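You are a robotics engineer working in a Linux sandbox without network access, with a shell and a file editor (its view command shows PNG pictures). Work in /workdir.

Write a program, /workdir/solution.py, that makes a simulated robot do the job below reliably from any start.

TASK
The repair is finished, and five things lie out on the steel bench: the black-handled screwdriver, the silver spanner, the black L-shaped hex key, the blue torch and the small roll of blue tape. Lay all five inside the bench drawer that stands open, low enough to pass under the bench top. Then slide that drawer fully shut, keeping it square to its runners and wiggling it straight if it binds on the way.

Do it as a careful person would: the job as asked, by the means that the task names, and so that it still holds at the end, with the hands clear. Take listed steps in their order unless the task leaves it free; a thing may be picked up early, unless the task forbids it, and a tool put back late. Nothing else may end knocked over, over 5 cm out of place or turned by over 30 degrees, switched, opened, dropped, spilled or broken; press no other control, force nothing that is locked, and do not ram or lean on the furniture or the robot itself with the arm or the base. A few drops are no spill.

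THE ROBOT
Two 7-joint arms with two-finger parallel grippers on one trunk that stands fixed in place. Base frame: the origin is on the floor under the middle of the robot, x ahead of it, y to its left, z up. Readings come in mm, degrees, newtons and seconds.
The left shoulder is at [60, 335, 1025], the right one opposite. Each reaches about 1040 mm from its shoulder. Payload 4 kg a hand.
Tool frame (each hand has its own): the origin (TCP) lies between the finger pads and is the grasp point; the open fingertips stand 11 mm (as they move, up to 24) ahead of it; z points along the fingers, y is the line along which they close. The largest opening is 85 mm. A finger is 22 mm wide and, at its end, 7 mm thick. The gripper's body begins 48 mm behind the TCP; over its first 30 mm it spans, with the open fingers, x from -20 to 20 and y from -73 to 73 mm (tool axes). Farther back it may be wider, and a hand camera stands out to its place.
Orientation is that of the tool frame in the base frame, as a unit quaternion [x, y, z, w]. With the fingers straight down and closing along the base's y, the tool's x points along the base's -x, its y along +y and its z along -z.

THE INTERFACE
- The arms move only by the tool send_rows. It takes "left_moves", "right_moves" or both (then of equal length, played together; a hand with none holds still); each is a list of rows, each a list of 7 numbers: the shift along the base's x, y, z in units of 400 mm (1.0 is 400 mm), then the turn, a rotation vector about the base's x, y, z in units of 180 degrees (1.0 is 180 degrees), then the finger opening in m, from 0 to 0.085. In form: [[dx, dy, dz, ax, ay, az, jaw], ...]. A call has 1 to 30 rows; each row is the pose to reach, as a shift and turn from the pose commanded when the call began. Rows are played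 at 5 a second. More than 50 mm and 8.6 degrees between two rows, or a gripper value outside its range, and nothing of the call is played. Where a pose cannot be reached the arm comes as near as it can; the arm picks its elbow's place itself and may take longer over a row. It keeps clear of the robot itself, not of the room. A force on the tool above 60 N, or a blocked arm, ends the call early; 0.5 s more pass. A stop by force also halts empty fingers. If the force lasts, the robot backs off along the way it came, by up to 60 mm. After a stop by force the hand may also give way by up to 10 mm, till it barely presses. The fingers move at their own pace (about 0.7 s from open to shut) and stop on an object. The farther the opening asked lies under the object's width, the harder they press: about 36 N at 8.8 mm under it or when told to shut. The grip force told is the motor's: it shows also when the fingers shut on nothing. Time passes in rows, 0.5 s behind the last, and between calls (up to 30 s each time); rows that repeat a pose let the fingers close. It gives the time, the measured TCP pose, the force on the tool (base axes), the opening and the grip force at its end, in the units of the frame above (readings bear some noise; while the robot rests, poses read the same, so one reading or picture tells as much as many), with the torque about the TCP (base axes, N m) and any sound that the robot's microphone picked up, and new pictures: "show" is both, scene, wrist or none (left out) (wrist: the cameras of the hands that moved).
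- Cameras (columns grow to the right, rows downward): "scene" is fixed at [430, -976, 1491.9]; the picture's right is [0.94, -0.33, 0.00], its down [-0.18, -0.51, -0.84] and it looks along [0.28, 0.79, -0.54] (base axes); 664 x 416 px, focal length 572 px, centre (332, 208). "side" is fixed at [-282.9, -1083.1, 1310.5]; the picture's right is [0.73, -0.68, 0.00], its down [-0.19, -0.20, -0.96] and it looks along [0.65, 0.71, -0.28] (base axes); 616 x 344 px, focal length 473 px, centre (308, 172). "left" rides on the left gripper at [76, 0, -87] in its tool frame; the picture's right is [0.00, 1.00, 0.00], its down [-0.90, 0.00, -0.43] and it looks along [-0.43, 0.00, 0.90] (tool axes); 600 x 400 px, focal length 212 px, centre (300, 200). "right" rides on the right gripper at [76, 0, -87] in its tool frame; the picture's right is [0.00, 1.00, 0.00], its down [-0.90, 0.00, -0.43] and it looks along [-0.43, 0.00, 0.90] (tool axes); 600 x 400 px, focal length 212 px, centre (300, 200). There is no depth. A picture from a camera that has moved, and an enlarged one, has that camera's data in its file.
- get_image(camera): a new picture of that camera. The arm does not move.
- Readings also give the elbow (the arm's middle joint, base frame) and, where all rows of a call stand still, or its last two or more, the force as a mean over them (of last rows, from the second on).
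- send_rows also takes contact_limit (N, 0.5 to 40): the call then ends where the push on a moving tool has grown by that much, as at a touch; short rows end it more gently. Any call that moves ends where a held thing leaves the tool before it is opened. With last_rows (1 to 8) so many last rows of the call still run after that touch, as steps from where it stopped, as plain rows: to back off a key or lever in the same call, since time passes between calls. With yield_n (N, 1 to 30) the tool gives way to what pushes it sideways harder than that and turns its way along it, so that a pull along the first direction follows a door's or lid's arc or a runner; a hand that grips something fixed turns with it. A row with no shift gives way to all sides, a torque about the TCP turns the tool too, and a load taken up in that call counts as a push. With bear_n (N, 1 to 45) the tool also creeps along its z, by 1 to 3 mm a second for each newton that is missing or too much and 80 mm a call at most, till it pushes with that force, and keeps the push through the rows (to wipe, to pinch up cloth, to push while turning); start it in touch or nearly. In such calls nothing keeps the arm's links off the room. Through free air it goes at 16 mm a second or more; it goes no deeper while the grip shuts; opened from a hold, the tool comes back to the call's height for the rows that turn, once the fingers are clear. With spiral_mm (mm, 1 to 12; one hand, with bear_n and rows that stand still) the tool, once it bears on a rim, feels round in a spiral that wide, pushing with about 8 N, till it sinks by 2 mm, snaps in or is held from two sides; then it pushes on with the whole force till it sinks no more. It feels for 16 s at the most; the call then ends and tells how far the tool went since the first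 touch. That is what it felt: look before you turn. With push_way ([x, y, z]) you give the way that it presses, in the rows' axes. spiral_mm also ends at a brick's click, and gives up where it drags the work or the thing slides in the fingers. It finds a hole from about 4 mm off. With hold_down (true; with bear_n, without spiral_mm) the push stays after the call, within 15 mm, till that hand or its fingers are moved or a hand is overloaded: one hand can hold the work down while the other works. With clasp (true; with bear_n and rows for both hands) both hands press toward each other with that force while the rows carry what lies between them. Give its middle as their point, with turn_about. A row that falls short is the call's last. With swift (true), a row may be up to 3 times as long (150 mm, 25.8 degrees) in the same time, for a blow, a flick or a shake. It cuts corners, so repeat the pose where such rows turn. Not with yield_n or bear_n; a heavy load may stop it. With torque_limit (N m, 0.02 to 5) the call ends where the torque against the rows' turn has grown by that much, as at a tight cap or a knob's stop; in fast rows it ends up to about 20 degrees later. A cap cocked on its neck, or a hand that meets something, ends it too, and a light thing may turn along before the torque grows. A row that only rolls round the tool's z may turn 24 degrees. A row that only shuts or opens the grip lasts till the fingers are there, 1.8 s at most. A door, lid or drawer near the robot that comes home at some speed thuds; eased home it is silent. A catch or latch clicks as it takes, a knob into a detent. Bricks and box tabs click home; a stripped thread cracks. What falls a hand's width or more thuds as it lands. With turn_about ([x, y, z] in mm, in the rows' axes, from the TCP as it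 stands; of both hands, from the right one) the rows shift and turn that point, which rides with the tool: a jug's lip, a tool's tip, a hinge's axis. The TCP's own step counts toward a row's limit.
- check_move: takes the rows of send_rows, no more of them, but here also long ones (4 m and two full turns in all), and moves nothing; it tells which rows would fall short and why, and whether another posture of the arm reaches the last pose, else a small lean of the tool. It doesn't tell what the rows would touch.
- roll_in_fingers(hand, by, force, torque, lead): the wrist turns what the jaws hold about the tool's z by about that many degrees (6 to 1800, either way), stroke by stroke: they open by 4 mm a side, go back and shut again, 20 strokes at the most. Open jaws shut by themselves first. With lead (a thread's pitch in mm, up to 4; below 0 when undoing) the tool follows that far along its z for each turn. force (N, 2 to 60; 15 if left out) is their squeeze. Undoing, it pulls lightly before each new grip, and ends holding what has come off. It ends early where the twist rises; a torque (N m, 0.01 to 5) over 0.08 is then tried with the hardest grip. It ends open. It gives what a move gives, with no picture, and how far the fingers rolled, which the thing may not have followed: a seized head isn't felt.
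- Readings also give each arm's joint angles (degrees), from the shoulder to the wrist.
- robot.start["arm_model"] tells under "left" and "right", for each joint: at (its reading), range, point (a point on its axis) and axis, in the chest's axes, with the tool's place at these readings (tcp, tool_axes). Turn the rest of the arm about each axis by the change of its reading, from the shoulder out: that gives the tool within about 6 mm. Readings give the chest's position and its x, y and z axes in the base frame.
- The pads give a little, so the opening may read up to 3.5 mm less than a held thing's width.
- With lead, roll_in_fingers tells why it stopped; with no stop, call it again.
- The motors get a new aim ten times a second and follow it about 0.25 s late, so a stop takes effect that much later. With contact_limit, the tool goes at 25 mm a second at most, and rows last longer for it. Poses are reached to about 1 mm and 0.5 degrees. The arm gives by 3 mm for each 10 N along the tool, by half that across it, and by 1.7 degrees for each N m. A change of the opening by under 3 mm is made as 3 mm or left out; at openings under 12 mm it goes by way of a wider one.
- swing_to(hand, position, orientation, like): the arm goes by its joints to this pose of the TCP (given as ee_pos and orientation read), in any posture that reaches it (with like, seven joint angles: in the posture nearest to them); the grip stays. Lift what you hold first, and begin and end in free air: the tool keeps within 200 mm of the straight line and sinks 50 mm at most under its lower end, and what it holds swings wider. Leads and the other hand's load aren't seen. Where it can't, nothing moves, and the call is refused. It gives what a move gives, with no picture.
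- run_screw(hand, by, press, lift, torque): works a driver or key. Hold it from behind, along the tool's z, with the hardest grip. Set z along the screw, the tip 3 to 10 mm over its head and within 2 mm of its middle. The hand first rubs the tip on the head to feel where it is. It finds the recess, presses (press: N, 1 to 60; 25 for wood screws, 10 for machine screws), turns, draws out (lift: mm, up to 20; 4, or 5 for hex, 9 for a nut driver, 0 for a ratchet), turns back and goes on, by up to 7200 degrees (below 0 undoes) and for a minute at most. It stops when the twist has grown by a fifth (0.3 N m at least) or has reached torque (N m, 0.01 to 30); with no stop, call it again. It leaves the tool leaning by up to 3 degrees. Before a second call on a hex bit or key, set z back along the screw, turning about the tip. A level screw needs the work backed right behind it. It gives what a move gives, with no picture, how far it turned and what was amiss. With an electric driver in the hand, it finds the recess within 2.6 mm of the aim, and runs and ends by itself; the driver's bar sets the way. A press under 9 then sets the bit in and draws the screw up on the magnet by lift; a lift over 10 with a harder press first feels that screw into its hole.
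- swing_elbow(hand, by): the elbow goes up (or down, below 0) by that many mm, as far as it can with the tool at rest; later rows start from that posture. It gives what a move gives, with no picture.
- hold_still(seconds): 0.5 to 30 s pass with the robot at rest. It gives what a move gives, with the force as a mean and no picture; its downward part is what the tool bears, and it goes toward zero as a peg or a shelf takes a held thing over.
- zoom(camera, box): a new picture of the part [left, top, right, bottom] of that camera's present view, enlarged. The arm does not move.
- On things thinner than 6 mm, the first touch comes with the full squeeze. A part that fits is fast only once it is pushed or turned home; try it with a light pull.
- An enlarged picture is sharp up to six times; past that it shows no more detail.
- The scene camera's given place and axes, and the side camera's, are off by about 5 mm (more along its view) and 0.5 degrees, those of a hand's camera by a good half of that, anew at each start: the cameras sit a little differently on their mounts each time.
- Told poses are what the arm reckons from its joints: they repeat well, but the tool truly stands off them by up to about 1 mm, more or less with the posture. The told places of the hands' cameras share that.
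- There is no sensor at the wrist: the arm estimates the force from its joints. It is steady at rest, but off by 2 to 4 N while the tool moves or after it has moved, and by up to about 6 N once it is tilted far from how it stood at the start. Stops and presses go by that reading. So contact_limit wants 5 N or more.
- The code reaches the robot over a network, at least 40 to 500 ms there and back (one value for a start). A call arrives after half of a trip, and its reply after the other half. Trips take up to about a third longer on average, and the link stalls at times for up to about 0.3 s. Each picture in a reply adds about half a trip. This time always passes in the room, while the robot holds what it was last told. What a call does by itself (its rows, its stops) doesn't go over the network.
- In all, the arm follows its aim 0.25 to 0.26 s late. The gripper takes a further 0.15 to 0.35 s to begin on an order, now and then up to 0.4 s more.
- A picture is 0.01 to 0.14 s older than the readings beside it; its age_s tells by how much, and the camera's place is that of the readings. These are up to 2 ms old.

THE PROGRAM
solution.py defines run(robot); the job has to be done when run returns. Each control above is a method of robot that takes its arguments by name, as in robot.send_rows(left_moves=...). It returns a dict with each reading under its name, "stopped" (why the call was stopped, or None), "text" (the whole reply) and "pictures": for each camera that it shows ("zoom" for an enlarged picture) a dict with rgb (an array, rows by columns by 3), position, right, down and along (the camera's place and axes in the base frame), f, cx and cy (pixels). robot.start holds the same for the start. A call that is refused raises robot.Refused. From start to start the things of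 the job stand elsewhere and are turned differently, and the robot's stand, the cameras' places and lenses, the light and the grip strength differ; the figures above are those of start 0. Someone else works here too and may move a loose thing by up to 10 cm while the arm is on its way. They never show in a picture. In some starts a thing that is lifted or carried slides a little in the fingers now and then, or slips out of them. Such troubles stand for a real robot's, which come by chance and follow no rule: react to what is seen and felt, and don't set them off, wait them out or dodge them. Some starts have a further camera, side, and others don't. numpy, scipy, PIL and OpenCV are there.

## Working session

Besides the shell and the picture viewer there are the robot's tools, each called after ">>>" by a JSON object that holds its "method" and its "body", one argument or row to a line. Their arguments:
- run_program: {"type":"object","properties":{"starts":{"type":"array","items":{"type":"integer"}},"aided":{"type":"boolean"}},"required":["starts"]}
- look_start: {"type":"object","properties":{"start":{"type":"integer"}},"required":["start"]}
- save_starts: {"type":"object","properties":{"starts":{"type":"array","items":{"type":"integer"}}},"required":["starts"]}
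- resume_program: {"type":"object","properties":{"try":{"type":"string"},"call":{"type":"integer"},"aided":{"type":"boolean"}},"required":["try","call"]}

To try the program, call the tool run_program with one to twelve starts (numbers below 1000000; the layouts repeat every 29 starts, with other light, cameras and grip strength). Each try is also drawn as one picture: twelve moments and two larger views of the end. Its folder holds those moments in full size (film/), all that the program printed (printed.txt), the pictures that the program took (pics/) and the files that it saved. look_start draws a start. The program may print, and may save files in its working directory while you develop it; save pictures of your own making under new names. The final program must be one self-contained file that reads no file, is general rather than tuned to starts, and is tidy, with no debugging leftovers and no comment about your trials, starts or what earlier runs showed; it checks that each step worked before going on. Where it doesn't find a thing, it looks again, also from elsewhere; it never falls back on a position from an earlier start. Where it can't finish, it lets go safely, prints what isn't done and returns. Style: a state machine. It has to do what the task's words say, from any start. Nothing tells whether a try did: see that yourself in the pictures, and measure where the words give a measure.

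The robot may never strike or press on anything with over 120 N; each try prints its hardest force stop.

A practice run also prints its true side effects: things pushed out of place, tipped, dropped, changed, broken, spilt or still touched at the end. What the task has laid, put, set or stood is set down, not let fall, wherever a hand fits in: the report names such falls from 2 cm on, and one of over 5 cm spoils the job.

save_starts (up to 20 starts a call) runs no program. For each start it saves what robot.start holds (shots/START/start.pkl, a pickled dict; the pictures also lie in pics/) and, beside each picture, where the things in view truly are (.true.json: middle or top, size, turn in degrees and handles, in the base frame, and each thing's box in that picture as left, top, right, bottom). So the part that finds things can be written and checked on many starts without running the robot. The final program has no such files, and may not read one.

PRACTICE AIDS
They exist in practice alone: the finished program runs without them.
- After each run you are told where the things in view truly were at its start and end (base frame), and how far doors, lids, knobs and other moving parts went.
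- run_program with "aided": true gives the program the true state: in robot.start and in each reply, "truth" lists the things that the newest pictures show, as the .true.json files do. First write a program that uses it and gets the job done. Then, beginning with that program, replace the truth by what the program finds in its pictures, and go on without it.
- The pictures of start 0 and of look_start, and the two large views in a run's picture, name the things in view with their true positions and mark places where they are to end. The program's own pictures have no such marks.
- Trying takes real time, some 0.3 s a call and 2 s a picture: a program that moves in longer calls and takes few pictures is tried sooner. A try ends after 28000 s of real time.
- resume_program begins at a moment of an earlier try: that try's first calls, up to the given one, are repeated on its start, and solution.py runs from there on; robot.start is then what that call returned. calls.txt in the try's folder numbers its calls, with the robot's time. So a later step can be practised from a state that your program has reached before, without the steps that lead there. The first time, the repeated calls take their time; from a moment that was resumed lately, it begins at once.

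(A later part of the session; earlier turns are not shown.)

```bash
cd /workdir; cat src/p0_head.py src/p1_arm.py src/p2_model.py
```

```text
"""Lay five things from the bench into its open drawer, then slide the drawer shut.

Lengths are in mm and angles in degrees. The bench's own frame has its origin on the top's front edge
over the middle of the drawer, x into the bench and y to the left.
"""
from collections import Counter, namedtuple
from contextlib import suppress
from functools import lru_cache, partial
from itertools import cycle, islice, permutations, product

import cv2
import numpy as np
from scipy import fft
from scipy.spatial.distance import cdist
from scipy.spatial.transform import Rotation

# ---------------------------------------------------------------- geometry

HANDS = ("left", "right")
UP = np.array([0.0, 0.0, 1.0])
UPPER_ARM, FOREARM, WRIST_TO_TCP = 420.8, 314.3, 309.5
CAMERA_IN_TOOL = np.array([76.0, 0.0, -87.0])
FELL_SHORT = "fell short"


def wrap(degrees):
    return (degrees + 180.0) % 360.0 - 180.0


def rot_z(degrees):
    c, s = np.cos(np.radians(degrees)), np.sin(np.radians(degrees))
    return np.array([[c, -s, 0.0], [s, c, 0.0], [0.0, 0.0, 1.0]])


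def rot_y(degrees):
    c, s = np.cos(np.radians(degrees)), np.sin(np.radians(degrees))
    return np.array([[c, 0.0, s], [0.0, 1.0, 0.0], [-s, 0.0, c]])


def rot_x(degrees):
    c, s = np.cos(np.radians(degrees)), np.sin(np.radians(degrees))
    return np.array([[1.0, 0.0, 0.0], [0.0, c, -s], [0.0, s, c]])


def heading(vector):
    return float(np.degrees(np.arctan2(vector[1], vector[0])))


def tool_down(yaw, pitch=0.0, roll=0.0):
    """Tool axes with the camera on the side `yaw`; the fingers lean that way by `pitch`, sideways by `roll`."""
    return rot_z(yaw) @ rot_x(roll) @ rot_y(-pitch) @ np.diag([1.0, -1.0, -1.0])


def split_axes(axes):
    """The yaw of the upright tool and the rotation vector that leans it into `axes`."""
    normal = np.cross(-UP, axes[:, 2])
    angle = np.arctan2(np.linalg.norm(normal), -axes[2, 2])
    lean = normal * angle / max(np.linalg.norm(normal), 1e-9)
    return heading(Rotation.from_rotvec(-lean).apply(axes[:, 0])), lean


class Frame:
    """A place in the level plane: origin (x, y) and yaw in degrees. Heights are left as they are."""

    def __init__(self, x, y, yaw):
        self.origin = np.array([x, y, 0.0])
        self.yaw = float(wrap(yaw))
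        self.axes = rot_z(yaw)

    def out(self, points):
        return np.asarray(points, float) @ self.axes.T + self.origin

    def into(self, points):
        return (np.asarray(points, float) - self.origin) @ self.axes

    def shifted(self, ahead=0.0, left=0.0, turn=0.0):
        return Frame(*self.out([ahead, left, 0.0])[:2], self.yaw + turn)


def tip_reach(opening):
    """How far the fingertips stand ahead of the TCP at this opening."""
    return np.sqrt(57.0 ** 2 - (opening / 2 - 6.0) ** 2) - 33.0


def box_points(xs, ys, zs, spacing=12.0):
    ticks = [np.linspace(a, b, 2 + int(abs(b - a) / spacing)) for a, b in (xs, ys, zs)]
    return np.unique(np.stack(np.meshgrid(*ticks), -1).reshape(-1, 3), axis=0)


@lru_cache(maxsize=None)
def hand_points(opening):
    """Points that outline the hand in tool axes: (the two fingers, all the rest)."""
    half, tip = opening / 2, tip_reach(opening)
    knuckle = np.array([half + 30.0, tip - 46.0])
    widest = np.array([np.interp(opening, [0, 50, 85], v) for v in ([62, 67, 70], [-60, -75, -88])])
    finger = [box_points((-11, 11), (half, half + 7), (tip, tip - 36), 9.0),
              box_points((-11, 11), (half + 13, half + 13), (tip - 7, tip - 36))]
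    link = [[x, *(knuckle + k * (widest - knuckle))] for x in (-13, 13) for k in np.linspace(0, 1, 5)]
    ring = [[37 * np.cos(a), 37 * np.sin(a), z] for a in np.arange(12) * np.pi / 6 for z in (-98, -140, -190, -250)]
    body = [link, np.array(link) * [1, -1, 1], ring,
            box_points((-20, 20), (-half - 12, half + 12), (-44, -44), 15.0),
            box_points((-54, -34), (-16, 16), (-80, -120), 25.0),
            box_points((64, 96), (-16, 16), (-80, -115), 25.0),
            box_points((35, 75), (-45, 45), (-135, -165), 35.0)]
    finger = np.vstack(finger)
    return np.vstack([finger, finger * [1, -1, 1]]), np.vstack(body)


# ---------------------------------------------------------------- the arms

class Arm:
    """One arm: what it can reach with its elbow up, and moves that keep its last joint off its stops."""

    def __init__(self, link, name):
        self.link, self.name = link, name
        self.side = 1.0 if name == "left" else -1.0
        self.shoulder = np.array([60.0, 335.0 * self.side, 1025.0])
        self.jaw = min(85.0, self.reading("width"))

    def reading(self, key):
        return self.link.state[f"{self.name}_{key}"]

    @property
    def position(self):
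        return np.array(self.reading("ee_pos"), float)

    @property
    def axes(self):
        return Rotation.from_quat(self.reading("orientation")).as_matrix()

    @property
    def force(self):
        return np.array(self.link.state.get(f"{self.name}_mean force", self.reading("ft_force")), float)

    def stretch(self, position, axes):
        return float(np.linalg.norm(position - WRIST_TO_TCP * axes[:, 2] - self.shoulder))

    def joints(self, position, axes):
        """Joint angles for this pose with the elbow straight up; None if it is too far or too near."""
        wrist = position - WRIST_TO_TCP * axes[:, 2] - self.shoulder
        span = np.linalg.norm(wrist)
        if not 262.0 < span < 732.0:
            return None
        elbow = np.arccos((span ** 2 - UPPER_ARM ** 2 - FOREARM ** 2) / (2 * UPPER_ARM * FOREARM))
        lift = np.arccos(wrist[2] / span) - np.arcsin(FOREARM * np.sin(elbow) / span)
        lift, elbow, pan = np.degrees(lift), np.degrees(elbow), heading(wrist)
        rest = (rot_z(pan) @ rot_y(lift + elbow)).T @ axes @ np.diag([-1.0, -1.0, 1.0])
        twist = heading(rest[:, 2]) if np.hypot(*rest[:2, 2]) > 0.02 else 0.0
        if abs(twist) > 135.0:
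            twist = wrap(twist + 180.0)
        rest = rot_z(-twist) @ rest
        bend = np.degrees(np.arctan2(rest[0, 2], rest[2, 2]))
        spin = heading((rot_y(-bend) @ rest)[:, 0])
        return np.array([-self.side * pan, lift, 0.0, elbow, self.side * twist, bend, self.side * spin])

    def spin(self, position, axes):
        """The camera's side of the hand, counted from the side away from the shoulder."""
        return wrap(split_axes(axes)[0] - heading(position - WRIST_TO_TCP * axes[:, 2] - self.shoulder))

    def reaches(self, position, axes, stretch=724.0):
        q = self.joints(position, axes)
        return (q is not None and self.stretch(position, axes) <= stretch and abs(q[0]) < 110.0 and q[1] > 7.0
                and abs(q[5]) < 110.0 and abs(q[6]) < 160.0 and abs(self.spin(position, axes)) < 158.0)

    def path(self, position, axes, step, turn, arc):
        """Poses on the way there, straight or on an arc round the shoulder.

        The hand turns the way round that its last joint allows.
        """
        p0, r0 = self.position, self.axes
        (yaw0, lean0), (yaw1, lean1) = split_axes(r0), split_axes(axes)
        swing = wrap(yaw1 - yaw0)
        spin0, joint = self.spin(p0, r0), self.side * self.reading("joint angles")[6]
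        if abs(spin0) > 120.0 and abs(joint) > 90.0 and spin0 * joint > 0:
            spin0 -= 360.0 * np.sign(spin0)
        spin1 = self.spin(position, axes)
        if abs(spin1) < 160.0:
            swing = spin1 - spin0 + wrap((yaw1 - spin1) - (yaw0 - spin0))
        pan = wrap(heading(position - self.shoulder) - heading(p0 - self.shoulder)) if arc else 0.0
        begin, end = p0 - self.shoulder, rot_z(-pan) @ (position - self.shoulder)
        length = np.hypot(np.linalg.norm(end - begin), np.radians(pan) * max(np.hypot(*begin[:2]), np.hypot(*end[:2])))
        angle = np.hypot(swing, np.degrees(np.linalg.norm(lean1 - lean0)))
        n = int(max(1, np.ceil(length / step), np.ceil(angle / turn)))
        return [(self.shoulder + rot_z(k * pan) @ (begin + k * (end - begin)),
                 Rotation.from_rotvec(lean0 + k * (lean1 - lean0)).as_matrix() @ tool_down(yaw0 + k * swing))
                for k in np.arange(1, n + 1) / n]

    def play(self, poses, **options):
        """Send poses as rows. Returns why the call was stopped, or None."""
        p0, r0 = self.position, self.axes
        rows = [[*((p - p0) / 400.0), *(Rotation.from_matrix(r @ r0.T).as_rotvec() / np.pi), self.jaw / 1000.0]
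                for p, r in poses]
        moves = {f"{self.name}_moves": [[float(v) for v in row] for row in rows]}
        return self.link.act("send_rows", **moves, **options)

    def move(self, position, axes=None, step=35.0, turn=7.5, settle=0, arc=False, **options):
        """Go to a pose. Returns why the move was stopped, or None."""
        position = np.asarray(position, float)
        poses = self.path(position, self.axes if axes is None else axes, step, turn, arc)
        poses += poses[-1:] * settle
        for part in np.array_split(np.arange(len(poses)), 1 + (len(poses) - 1) // 20):
            stopped = self.play([poses[i] for i in part], **options)
            if stopped or not self.is_at(*poses[part[-1]], 12.0, 5.0):
                return stopped or FELL_SHORT
        return None

    def swing(self, position, axes):
        """Go by the joints, through free air, into the elbow-up posture for this pose."""
        like = self.joints(position, axes)
        if like is not None:
            self.link.attempt("swing_to", hand=self.name, position=position.tolist(), like=like.tolist(),
                              orientation=Rotation.from_matrix(axes).as_quat().tolist())

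    def feel_to(self, position, axes, newtons, beyond=0.0):
        """Go slowly to a pose, or up to `beyond` past it, and stop at a touch. Returns how far short the tool is.

        A stop counts as a touch once a second push gets no farther.
        """
        way = (position - self.position) / max(np.linalg.norm(position - self.position), 1e-9)
        short = (position - self.position) @ way
        for _ in range(6):
            before, near = short, short < 14.0
            if near:
                stopped = self.move(position + beyond * way, axes, step=2.0, settle=1, contact_limit=newtons)
            else:
                stopped = self.move(position - 8.0 * way, axes, step=5.0, contact_limit=newtons)
            short = float((position - self.position) @ way)
            if near and (not stopped or short < 1.5) or before - short < 2.0:
                break
        return short

    def is_at(self, position, axes, mm=4.0, degrees=2.5):
        return (np.linalg.norm(self.position - position) < mm
                and np.degrees(Rotation.from_matrix(axes @ self.axes.T).magnitude()) < degrees)

    def set_jaw(self, opening):
        self.jaw = float(np.clip(opening, 0.0, 85.0))
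        self.play([(self.position, self.axes)] * 3)

    def raise_elbow(self):
        """Bring the elbow back up if it has drifted to the side."""
        q = self.joints(self.position, self.axes)
        if q is not None:
            sunk = self.shoulder[2] + UPPER_ARM * np.cos(np.radians(q[1])) - self.reading("elbow")[2]
            if sunk > 20.0:
                self.link.attempt("swing_elbow", hand=self.name, by=float(sunk))

    def pulled_in(self, position, axes, stretch=722.0):
        """This position, brought level toward the shoulder as far as the arm's length asks."""
        wrist = position - WRIST_TO_TCP * axes[:, 2] - self.shoulder
        out = np.hypot(*wrist[:2])
        excess = out - np.sqrt(max(stretch ** 2 - wrist[2] ** 2, 0.0))
        return position - max(excess, 0.0) * wrist * [1, 1, 0] / out


class Link:
    """The robot and its newest readings."""

    def __init__(self, robot):
        self.robot = robot
        self.state = robot.start

    def act(self, control, **arguments):
        self.state = getattr(self.robot, control)(**arguments)
        return self.state["stopped"]

    def attempt(self, control, **arguments):
        """Like act, for a call that may well be refused; the caller goes by the readings."""
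        with suppress(self.robot.Refused):
            self.act(control, **arguments)

    def picture(self, camera, box=None):
        if box is None:
            return self.robot.get_image(camera=camera)["pictures"][camera]
        return self.robot.zoom(camera=camera, box=[int(v) for v in box])["pictures"]["zoom"]


# ---------------------------------------------------------------- the bench and the five things

TOP_Z, SLAB_UNDER_Z, BENCH_END_Y = 800.0, 760.0, -350.0
FLOOR_Z, WALL_Z, PANEL_Z, HANDLE_Z = 639.0, 733.0, 755.0, 690.0
# Places on the shut drawer along the bench's x; subtract how far it stands open.
HANDLE_X, PANEL_X, PANEL_BACK_X, INSIDE_X = -2.0, 31.0, 49.0, 56.0
INSIDE_HALF, PANEL_HALF, HANDLE_HALF = 215.0, 229.0, 55.0
TYPICAL_OPENING = 260.0
# Parts of the top that belong to trays and other things which must stay as they are: (x from, y from, y to).
CLUTTER = ((505.0, -500.0, -30.0), (520.0, -30.0, 260.0), (538.0, 260.0, 540.0), (445.0, 540.0, 2000.0),
           (255.0, 635.0, 2000.0))
CLUTTER_Z = 915.0


class Outline:
    """Edge points of a model: place (complex x + iy), unit normal, height, kind of edge, weight and part."""

    def __init__(self):
        self.groups = []

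    def add(self, places, normals, z, kind, weight=1.0):
        self.groups.append((np.asarray(places), np.asarray(normals), z, kind, weight))

    def add_line(self, a, b, z, weight=1.0, spacing=6.0):
        places = np.linspace(a, b, 1 + int(abs(b - a) / spacing))
        self.add(places, np.full(len(places), 1j * (b - a) / abs(b - a)), z, "any", weight)

    @property
    def total(self):
        return sum(len(places) * weight for places, _, _, _, weight in self.groups if weight > 0)


def bench_outline():
    outline = Outline()
    outline.add_line(2 + 1j * (BENCH_END_Y + 5), 2 + 500j, TOP_Z - 2, 0.7)
    outline.add_line(5 + 1j * (BENCH_END_Y + 1), 450 + 1j * (BENCH_END_Y + 1), TOP_Z - 2, 0.7)
    return outline


def add_side_walls(outline, opening):
    for y in (-INSIDE_HALF - 2, INSIDE_HALF + 2):
        outline.add_line(INSIDE_X - opening + 1j * y, -10 + 1j * y, WALL_Z, 2.0)
    return outline


def add_panel(outline, opening):
    for x in (PANEL_X, PANEL_BACK_X):
        outline.add_line(x - opening - 1j * PANEL_HALF, x - opening + 1j * PANEL_HALF, PANEL_Z)
    return outline


def add_front_wall(outline, opening):
    for x, z in ((PANEL_BACK_X, WALL_Z), (INSIDE_X - 2.0, FLOOR_Z)):
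        outline.add_line(x - opening - 1j * INSIDE_HALF, x - opening + 1j * INSIDE_HALF, z)
    return outline


# A place to take a thing by: its point, the way the thing runs there, its width, the height of its axis,
# and whether it is near enough to the thing's weight to carry it into the drawer.
Hold = namedtuple("Hold", "x y along width height balanced")


class Shape:
    """A thing seen from above, about its own middle with x along its length.

    `parts` are (x from, x to, kind of edge), `holds` come best first, and `ends` are lines past the
    thing's ends where no edge should go on.
    """

    def __init__(self, name, draw, z, top, blur, parts, holds, turns=(0.0, 180.0), ends=()):
        self.name, self.z, self.blur, self.holds, self.turns = name, z, blur, holds, turns
        self.flat = z < 6.0
        canvas = np.zeros((400, 1000), np.uint8)
        draw(Pen(canvas))
        smooth = cv2.GaussianBlur(canvas.astype(np.float32), (0, 0), 4.0)
        slope = -(cv2.Sobel(smooth, cv2.CV_32F, 1, 0) + 1j * cv2.Sobel(smooth, cv2.CV_32F, 0, 1))
        cols, rows = np.vstack([c[::8, 0] for c in cv2.findContours(canvas, cv2.RETR_LIST, cv2.CHAIN_APPROX_NONE)[0]]).T
        places = Pen.to_mm(cols, rows)
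        normals = slope[rows, cols] / np.maximum(np.abs(slope[rows, cols]), 1e-9)
        self.outline = Outline()
        for low, high, kind in parts:
            inside = (places.real >= low) & (places.real < high)
            self.outline.add(places[inside], normals[inside], z, kind)
        for a, b in ends:
            self.outline.add_line(a, b, z, -0.6, 2.0)
        rows, cols = np.nonzero(canvas[::24, ::24])
        body = np.concatenate([places[::2], Pen.to_mm(cols * 24, rows * 24)])
        self.body = np.stack([body.real, body.imag, top(body.real) + 0.0 * body.real], -1)
        self.reach, self.length = float(np.abs(places).max()), float(np.ptp(places.real))


class Pen:
    """Draws in mm on a canvas of four pixels a mm."""

    def __init__(self, canvas):
        self.canvas = canvas

    @staticmethod
    def to_mm(cols, rows):
        return (cols - 500 + 1j * (rows - 200)) / 4.0

    @staticmethod
    def to_pixels(points):
        return np.round(np.array(points, float) * 4 + [500, 200]).astype(np.int32)

    def profile(self, *stations):
        points = list(stations) + [(x, -half) for x, half in stations[::-1]]
        cv2.fillPoly(self.canvas, [self.to_pixels(points)], 1)

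    def disc(self, x, radius, ink=1):
        cv2.circle(self.canvas, tuple(int(v) for v in self.to_pixels((x, 0))), int(radius * 4), ink, -1)

    def stroke(self, points, width, ink=1):
        cv2.polylines(self.canvas, [self.to_pixels(points)], False, ink, int(width * 4))


def draw_screwdriver(pen):
    pen.profile((101, 1), (97, 2.7), (4, 2.7), (4, 10), (0, 13.3), (-10, 13), (-22, 13.8), (-40, 16.6),
                (-84, 17), (-94, 13.5), (-101, 4))


def draw_spanner(pen):
    pen.profile((60, 9.3), (45, 7.6), (0, 6.2), (-66, 5.8))
    pen.disc(72.5, 14.6)
    pen.disc(-75.5, 10.3)
    pen.disc(-75.5, 6.0, 0)
    pen.stroke([(75, 0), (95, 0)], 12.5, 0)


def hex_key(side):
    def draw(pen):
        pen.stroke([(x, y * side) for x, y in ((-44, -15), (35, -15), (41, -12.5), (43.7, -6), (43.7, 15))], 6.2)
    ends = [(-50 + 1j * y * side, -90 + 1j * y * side) for y in (-12, -18)]
    ends += [(52 + 1j * y * side, 80 + 1j * y * side) for y in (-12, -18)]
    return Shape("hex key", draw, 3.0, lambda x: 6.0, 1.2, [(-60, -5, "dark"), (-5, 36, "dark"), (36, 60, "dark")],
                 [Hold(x, -15.0 * side, 0.0, 6.0, 3.0, True) for x in (8.0, -10.0)]
                 + [Hold(-32.0, -15.0 * side, 0.0, 6.0, 3.0, False), Hold(43.7, 7.0 * side, 90.0, 6.0, 3.0, False)],
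                 ends=ends)


def draw_torch(pen):
    pen.profile((83.5, 20), (81, 22), (48, 22), (38, 19), (26, 14.7), (-72, 14.5), (-79, 12), (-83, 4))


def draw_tape(pen):
    pen.disc(0, 30.5)
    pen.disc(0, 19.5, 0)


@lru_cache(maxsize=None)
def shapes():
    """Each thing's name with the shapes it can lie in."""
    screwdriver = Shape("screwdriver", draw_screwdriver, 15.0, lambda x: np.where(x < 5, 32.0, 19.0), 1.3,
                        [(-110, -50, "dark"), (-50, 5, "dark"), (5, 110, "any")],
                        [Hold(-46.0, 0.0, 0.0, 33.0, 15.5, True), Hold(-62.0, 0.0, 0.0, 34.0, 15.5, True),
                         Hold(-80.0, 0.0, 0.0, 34.0, 15.5, False), Hold(-10.0, 0.0, 0.0, 27.0, 15.0, False)])
    spanner = Shape("spanner", draw_spanner, 4.5, lambda x: 9.0, 1.0,
                    [(-90, -64, "any"), (-64, 0, "any"), (0, 58, "any"), (58, 90, "any")],
                    [Hold(x, 0.0, 0.0, 13.0, 3.5, abs(x) < 30) for x in (6.0, -14.0, 26.0, 42.0, -46.0)],
                    ends=[(94 * s + 1j * y, 129 * s + 1j * y) for s in (-1, 1) for y in (-6.5, 6.5)])
    torch = Shape("torch", draw_torch, 19.0, lambda x: np.interp(x, [-83, 25, 48], [30, 38, 44]), 2.5,
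                  [(-90, -30, "blue"), (-30, 30, "blue"), (30, 90, "blue")],
                  [Hold(2.0, 0.0, 0.0, 30.0, 19.0, True), Hold(-18.0, 0.0, 0.0, 30.0, 18.0, True),
                   Hold(-58.0, 0.0, 0.0, 30.0, 15.5, False), Hold(66.0, 0.0, 0.0, 44.0, 22.0, False)])
    tape = Shape("tape", draw_tape, 17.0, lambda x: 19.0, 2.5, [(-40, 0, "blue"), (0, 40, "blue")],
                 [Hold(0.0, 0.0, 0.0, 61.0, 11.0, True)], turns=tuple(np.arange(0.0, 360.0, 15.0)))
    return {"screwdriver": [screwdriver], "spanner": [spanner], "hex key": [hex_key(1), hex_key(-1)],
            "torch": [torch], "tape": [tape]}


class Thing:
    """A shape that lies at `frame` on a surface of height `level`."""

    def __init__(self, shape, frame, level, score=0.0):
        self.shape, self.frame, self.level, self.score = shape, frame, level, score
        self.slant = 0.0

    @property
    def middle(self):
        return self.frame.out([0.0, 0.0, self.level + self.shape.z])

    @property
    def body(self):
        return self.frame.out(self.shape.body) + self.level * UP
```

```bash
cd /workdir; cat src/p3_vision.py
```

```text
# ---------------------------------------------------------------- seeing

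# What the open gripper hides in its own camera, as (right, down) over the focal length.
GRIPPER_IN_VIEW = np.array([(-0.49, 0.10), (-0.29, 0.10), (-0.29, 0.38), (-0.26, 0.57), (0.26, 0.57), (0.27, 0.38),
                            (0.27, 0.10), (0.48, 0.10), (0.66, 0.34), (0.98, 0.37), (1.5, 0.72), (1.5, 1.5),
                            (-1.5, 1.5), (-1.5, 0.72), (-0.98, 0.37), (-0.66, 0.34)])
SURE = {"screwdriver": 0.45, "spanner": 0.40, "hex key": 0.70, "torch": 0.55, "tape": 0.50}
FAINT = 0.05
SHADOW_X = -20.0


def project(picture, points):
    offset = np.asarray(points, float) - picture["position"]
    depth = np.maximum(offset @ picture["along"], 1e-3)
    return (picture["cx"] + picture["f"] * (offset @ picture["right"]) / depth,
            picture["cy"] + picture["f"] * (offset @ picture["down"]) / depth, depth)


def steps_in(values, blur):
    """Gradients as complex numbers, scaled so that a sharp step gives its height; `blur` in cells."""
    values = cv2.GaussianBlur(values, (0, 0), blur)
    return (cv2.Sobel(values, cv2.CV_32F, 1, 0) + 1j * cv2.Sobel(values, cv2.CV_32F, 0, 1)) * (2.5 * blur / 8)


def smoothed(field, blur):
    pairs = cv2.GaussianBlur(np.dstack([field.real, field.imag]), (0, 0), blur)
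    return pairs[..., 0] + 1j * pairs[..., 1]


def blueness(rgb):
    return (rgb[..., 2] - rgb[..., 0]) / (rgb[..., 2] + rgb[..., 0] + 30.0)


class Photo:
    """A picture with a record of its pixels that are still free to be explained."""

    def __init__(self, picture, on_hand=True):
        self.picture = picture
        self.rgb = np.asarray(picture["rgb"], np.float32)
        self.free = np.ones(self.rgb.shape[:2], np.uint8)
        if on_hand:
            hidden = GRIPPER_IN_VIEW * picture["f"] + [picture["cx"], picture["cy"]]
            cv2.fillPoly(self.free, [hidden.astype(np.int32)], 0)

    def shows(self, points):
        """The share of these points that lie on free pixels."""
        cols, rows, _ = project(self.picture, points)
        cols, rows = (np.clip(v, -9, 9999).astype(np.float32)[None] for v in (cols, rows))
        return float(cv2.remap(self.free, cols, rows, cv2.INTER_NEAREST).mean())

    def keep_inside(self, corners):
        """Give up all pixels outside this outline."""
        cols, rows, depth = project(self.picture, np.linspace(corners, np.roll(corners, 1, 0), 20).reshape(-1, 3))
        pixels = np.clip(np.stack([cols, rows], -1)[depth > 20.0], -3000, 3000).astype(np.int32)
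        self.free &= cv2.fillConvexPoly(np.zeros_like(self.free), cv2.convexHull(pixels), 1)

    def cover_blue(self):
        blue = blueness(cv2.GaussianBlur(self.rgb, (0, 0), 1.0))
        blue = (blue > np.median(blue[self.free > 0]) + 0.17).astype(np.uint8)
        self.free[cv2.dilate(blue, np.ones((7, 7), np.uint8)) > 0] = 0

    def cover(self, thing):
        body = thing.body
        for points in (body, body * [1, 1, 0] + thing.middle * UP):
            for col, row, depth in zip(*project(self.picture, points)):
                if abs(col) < 9999 and abs(row) < 9999:
                    cv2.circle(self.free, (int(col), int(row)), int(4.0 * self.picture["f"] / depth) + 1, 0, -1)


class PlanView:
    """A photo redrawn from above, for the plane at height z, over a box (x0, x1, y0, y1) of `frame`."""

    def __init__(self, photo, frame, box, z, cell, blur):
        self.cell, self.blur, self.corner = cell, blur, complex(box[0], box[2])
        xs, ys = np.meshgrid(np.arange(box[0], box[1], cell), np.arange(box[2], box[3], cell))
        cols, rows, depth = project(photo.picture, frame.out(np.stack([xs, ys, np.full_like(xs, z)], -1)))
        cols, rows = (np.clip(v - 0.5, -9, 9999).astype(np.float32) for v in (cols, rows))
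        rgb = photo.rgb
        pixels_a_cell = cell * photo.picture["f"] / np.median(depth)
        if 1.3 < pixels_a_cell < 20:
            rgb = cv2.GaussianBlur(rgb, (0, 0), 0.4 * pixels_a_cell)
        self.rgb = cv2.remap(rgb, cols, rows, cv2.INTER_LINEAR, borderMode=cv2.BORDER_REPLICATE)
        self.light = np.log(self.rgb.mean(2) + 15.0)
        self.seen = (cv2.remap(photo.free, cols, rows, cv2.INTER_NEAREST) * (depth > 20)).astype(np.float32)
        self.fields = {}

    def field(self, kind):
        """Edges of dark things, of blue things (both point outward) or of any kind (angle doubled)."""
        if kind not in self.fields:
            blur = self.blur / self.cell
            if kind == "any":
                squares = smoothed(steps_in(self.light, max(0.6 * blur, 0.8)) ** 2, 0.8 * blur)
                edges = squares / (np.abs(squares) + FAINT ** 2)
            else:
                steps = steps_in(self.light if kind == "dark" else -blueness(self.rgb), blur)
                edges = steps * np.abs(steps) / (np.abs(steps) ** 2 + (0.12 if kind == "dark" else 0.08) ** 2)
            self.fields[kind] = (edges * self.seen).astype(np.complex64)
        return self.fields[kind]

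    def sample(self, grid, places):
        cells = (places - self.corner) / self.cell
        cols, rows = (np.atleast_2d(v).astype(np.float32) for v in (cells.real, cells.imag))
        if not np.iscomplexobj(grid):
            return cv2.remap(grid, cols, rows, cv2.INTER_LINEAR)
        pairs = cv2.remap(grid.view(np.float32).reshape(*grid.shape, 2), cols, rows, cv2.INTER_LINEAR)
        return pairs[..., 0] + 1j * pairs[..., 1]


def supports(outline, view_at, poses):
    """For poses (x, y, yaw), how well each group of the outline lies on edges: poses by groups, -1 to 1."""
    poses = np.atleast_2d(poses)
    shift, turn = (poses[:, 0] + 1j * poses[:, 1])[:, None], np.exp(1j * np.radians(poses[:, 2]))[:, None]
    result = []
    for places, normals, z, kind, _ in outline.groups:
        view = view_at(z)
        wanted = (normals * turn) ** (2 if kind == "any" else 1)
        result.append((view.sample(view.field(kind), shift + turn * places) * np.conj(wanted)).real.mean(1))
    return np.stack(result, -1)


def fit_of(outline, view_at, poses):
    weights = np.array([len(group[0]) * group[4] for group in outline.groups])
    support = supports(outline, view_at, poses)
    return np.where(weights < 0, np.maximum(support, 0.0), support) @ weights / outline.total


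def polish(outline, view_at, pose, mm, degrees):
    """The best fitting pose near this one, by ever finer grids."""
    ticks = np.linspace(-1, 1, 7)
    grid = np.stack(np.meshgrid(ticks, ticks, ticks), -1).reshape(-1, 3) * [mm, mm, degrees]
    for scale in (1.0, 0.5, 0.2):
        poses = np.asarray(pose) + scale * grid
        fits = fit_of(outline, view_at, poses)
        pose = poses[np.argmax(fits)]
    return pose, float(fits.max())


def sweep(outline, fields, view, yaws, allowed, keep, apart):
    """The `keep` best poses of the outline anywhere in the view; `fields` maps (z, kind) to edge fields."""
    height, width = view.seen.shape
    margin = int(max(np.abs(group[0]).max() for group in outline.groups) / view.cell) + 2
    size = (fft.next_fast_len(height + margin), fft.next_fast_len(width + margin))
    spectra = {key: fft.fft2(field, size) for key, field in fields.items()}
    best, best_yaw = np.full((height, width), -1.0, np.float32), np.zeros((height, width))
    for yaw in yaws:
        turn = np.exp(1j * np.radians(yaw))
        kernels = {key: np.zeros(size, np.complex64) for key in fields}
        for places, normals, z, kind, weight in outline.groups:
            if (z, kind) in kernels:
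                cells = places * turn / view.cell
                index = (np.round(cells.imag).astype(int) % size[0], np.round(cells.real).astype(int) % size[1])
                np.add.at(kernels[z, kind], index, weight * (normals * turn) ** (2 if kind == "any" else 1))
        fit = fft.ifft2(sum(spectra[key] * np.conj(fft.fft2(kernels[key])) for key in fields)).real[:height, :width]
        best_yaw[fit > best] = yaw
        best = np.maximum(best, fit)
    rows, cols = np.indices(best.shape)
    places = view.corner + (cols + 1j * rows) * view.cell
    best[~allowed(places)] = -np.inf
    poses = []
    while len(poses) < keep and best.max() > 0:
        peak = np.unravel_index(np.argmax(best), best.shape)
        poses.append((places[peak].real, places[peak].imag, best_yaw[peak]))
        best[np.abs(places - places[peak]) < apart] = -np.inf
    return poses


def darkness(shape, view, pose):
    """0 to 1: whether the shape's dark parts are darker than what lies on each side of them."""
    groups = [group for group in shape.outline.groups if group[3] == "dark"]
    if not groups:
        return 1.0
    turn = np.exp(1j * np.radians(pose[2]))
    places = complex(*pose[:2]) + turn * np.concatenate([group[0] for group in groups])
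    normals = turn * np.concatenate([group[1] for group in groups])
    half = shape.holds[0].width / 2
    outside, inside = places + (6.0 + 0.4 * half) * normals, places - min(half, 9.0) * normals
    seen = (view.sample(view.seen, outside) * view.sample(view.seen, inside))[0] > 0.9
    if seen.sum() < 15:
        return 0.0
    contrast = (view.sample(view.light, outside) - view.sample(view.light, inside))[0][seen]
    return float(np.clip((np.percentile(contrast, 30) - 0.04) / 0.16, 0.0, 1.0))


def find_thing(name, photo, frame, box, level):
    """The best match for this thing with its middle in the box of `frame`; its score runs from 0 to 1."""
    best = None
    for shape in shapes()[name]:
        z, pad = level + shape.z, shape.reach + 30.0
        wide = PlanView(photo, frame, np.add(box, [-pad, pad, -pad, pad]), z, 2.0, max(shape.blur, 1.6))
        kinds = {group[3] for group in shape.outline.groups if group[4] > 0}
        yaws = [0.0] if name == "tape" else np.arange(0.0, 360.0, 3.0 if shape.reach > 60 else 5.0)
        candidates = sweep(shape.outline, {(shape.z, kind): wide.field(kind) for kind in kinds}, wide, yaws,
                           lambda p: (p.real >= box[0]) & (p.real <= box[1]) & (p.imag >= box[2]) & (p.imag <= box[3]),
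                           4, 12.0)
        for x, y, yaw in candidates:
            near = PlanView(photo, frame, (x - pad, x + pad, y - pad, y + pad), z, 0.7, shape.blur)
            pose, fit = polish(shape.outline, lambda _: near, (x, y, yaw), 3.0, 0.0 if name == "tape" else 3.0)
            if shape.reach > 60:
                turned, turned_fit = polish(shape.outline, lambda _: near, pose + [0, 0, 180], 5.0, 2.0)
                pose, fit = (turned, turned_fit) if turned_fit > fit else (pose, fit)
            parts = [s for s, group in zip(supports(shape.outline, lambda _: near, pose)[0], shape.outline.groups)
                     if group[4] > 0]
            score = (0.7 * fit + 0.3 * min(parts)) * darkness(shape, near, pose)
            if best is None or score > best.score:
                best = Thing(shape, frame.shifted(*pose), level, score)
    return best


def find_things(names, picture, frame, box, level, window=None):
    """The best match for each name, seen through the window if there is one.

    The plainest things come first and claim their pixels.
    """
    photo, whole, found = Photo(picture), Photo(picture), {}
    if window is not None:
        photo.keep_inside(window)
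        whole.keep_inside(window)
    for name in ("torch", "tape", "screwdriver", "hex key", "spanner"):
        if name == "screwdriver":
            photo.cover_blue()
        thing = find_thing(name, photo, frame, box, level) if name in names else None
        if thing is None:
            continue
        if name in ("screwdriver", "hex key") and thing.score > SURE[name] - 0.1:
            photo.cover(thing)
        sight = thing.middle - picture["position"]
        thing.slant = float(np.degrees(np.arctan2(np.hypot(*sight[:2]), -sight[2])))
        if whole.shows(thing.body) > 0.7 and thing.slant < 58.0:
            found[name] = thing
    return found


def guess_benches(pictures):
    """Likely places of the bench with its drawer open, from all pictures together; the likeliest first."""
    outline = add_panel(add_side_walls(bench_outline(), TYPICAL_OPENING), TYPICAL_OPENING)
    fields = {}
    for z in (TOP_Z - 2, PANEL_Z, WALL_Z):
        total = 0.0
        for name, picture in pictures.items():
            view = PlanView(Photo(picture, name in HANDS), Frame(0, 0, 0), (-300, 1400, -1300, 1300), z, 4.0, 4.0)
            total = total + view.field("any")
        fields[z, "any"] = smoothed(total, 1.2)[::2, ::2]
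    view.cell, view.seen = 8.0, view.seen[::2, ::2]
    poses = sweep(outline, fields, view, np.arange(-90.0, 90.1, 1.5),
                  lambda p: (np.abs(p) > 350) & (np.abs(p) < 1000) & (p.real > 0), 3, 60.0)
    return [Frame(*pose) for pose in poses]


def fit_bench(picture, bench, mm):
    """From a hand's picture over the drawer: the bench's frame, how far the drawer is open, and the fit."""
    photo = Photo(picture)
    views = {z: PlanView(photo, bench, (-360, 480, -420, 540), z, 1.2, 1.8)
             for z in (TOP_Z - 2, SLAB_UNDER_Z, PANEL_Z, WALL_Z, FLOOR_Z)}
    outline = add_side_walls(bench_outline(), TYPICAL_OPENING - 60.0)
    outline.add_line(1 - 220j, 1 + 220j, SLAB_UNDER_Z, 0.7)
    ticks, turns = np.arange(-mm, mm + 1, 2.5), np.arange(-3.0, 3.1, 0.5)
    poses = np.stack(np.meshgrid(ticks, ticks, turns), -1).reshape(-1, 3)
    pose, _ = polish(outline, views.get, poses[np.argmax(fit_of(outline, views.get, poses))], 2.5, 0.5)
    openings = np.arange(120.0, 345.0)
    slid = np.outer(openings, [-np.cos(np.radians(pose[2])), -np.sin(np.radians(pose[2])), 0.0])
    front = add_front_wall(add_panel(Outline(), 0.0), 0.0)
    opening = float(openings[np.argmax(fit_of(front, views.get, pose + slid))])
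    pose, _ = polish(add_panel(outline, opening), views.get, pose, 1.5, 0.6)
    support = supports(outline, views.get, pose)[0]
    return bench.shifted(*pose), opening, float(min(support[0], support[2:4].mean(), support[5:].mean()))


def refit(thing, picture):
    """A thing fitted again near its place, by the part of it that shows; its score is per visible edge."""
    shape, pad = thing.shape, thing.shape.reach + 30.0
    photo = Photo(picture)
    view = PlanView(photo, thing.frame, (-pad, pad, -pad, pad), thing.level + shape.z, 0.6, shape.blur)
    pose, fit = polish(shape.outline, lambda _: view, (0, 0, 0), 4.5, 0.0 if shape.name == "tape" else 1.5)
    places = np.concatenate([group[0] for group in shape.outline.groups if group[4] > 0])
    visible = float(view.sample(view.seen, places).mean())
    return Thing(shape, thing.frame.shifted(*pose), thing.level, fit / max(visible, 0.3))




def find_in_drawer(names, picture, bench, rise=0.0):
    """The best matches within the drawer's walls, `rise` over its floor and out of the top's shadow."""
    front, side = INSIDE_X - bench.opening, INSIDE_HALF - 3.0
    window = [(front + 2.0, side, WALL_Z), (SHADOW_X, side + 25.0, FLOOR_Z),
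              (SHADOW_X, -side - 25.0, FLOOR_Z), (front + 2.0, -side, WALL_Z)]
    found = find_things(names, picture, bench, (front + 5.0, SHADOW_X, -side, side), FLOOR_Z + rise, bench.out(window))
    bodies = {name: bench.into(thing.body) for name, thing in found.items()}
    return {name: thing for name, thing in found.items()
            if bodies[name][:, 0].min() > front - 10.0 and np.abs(bodies[name][:, 1]).max() < INSIDE_HALF + 10.0}
```

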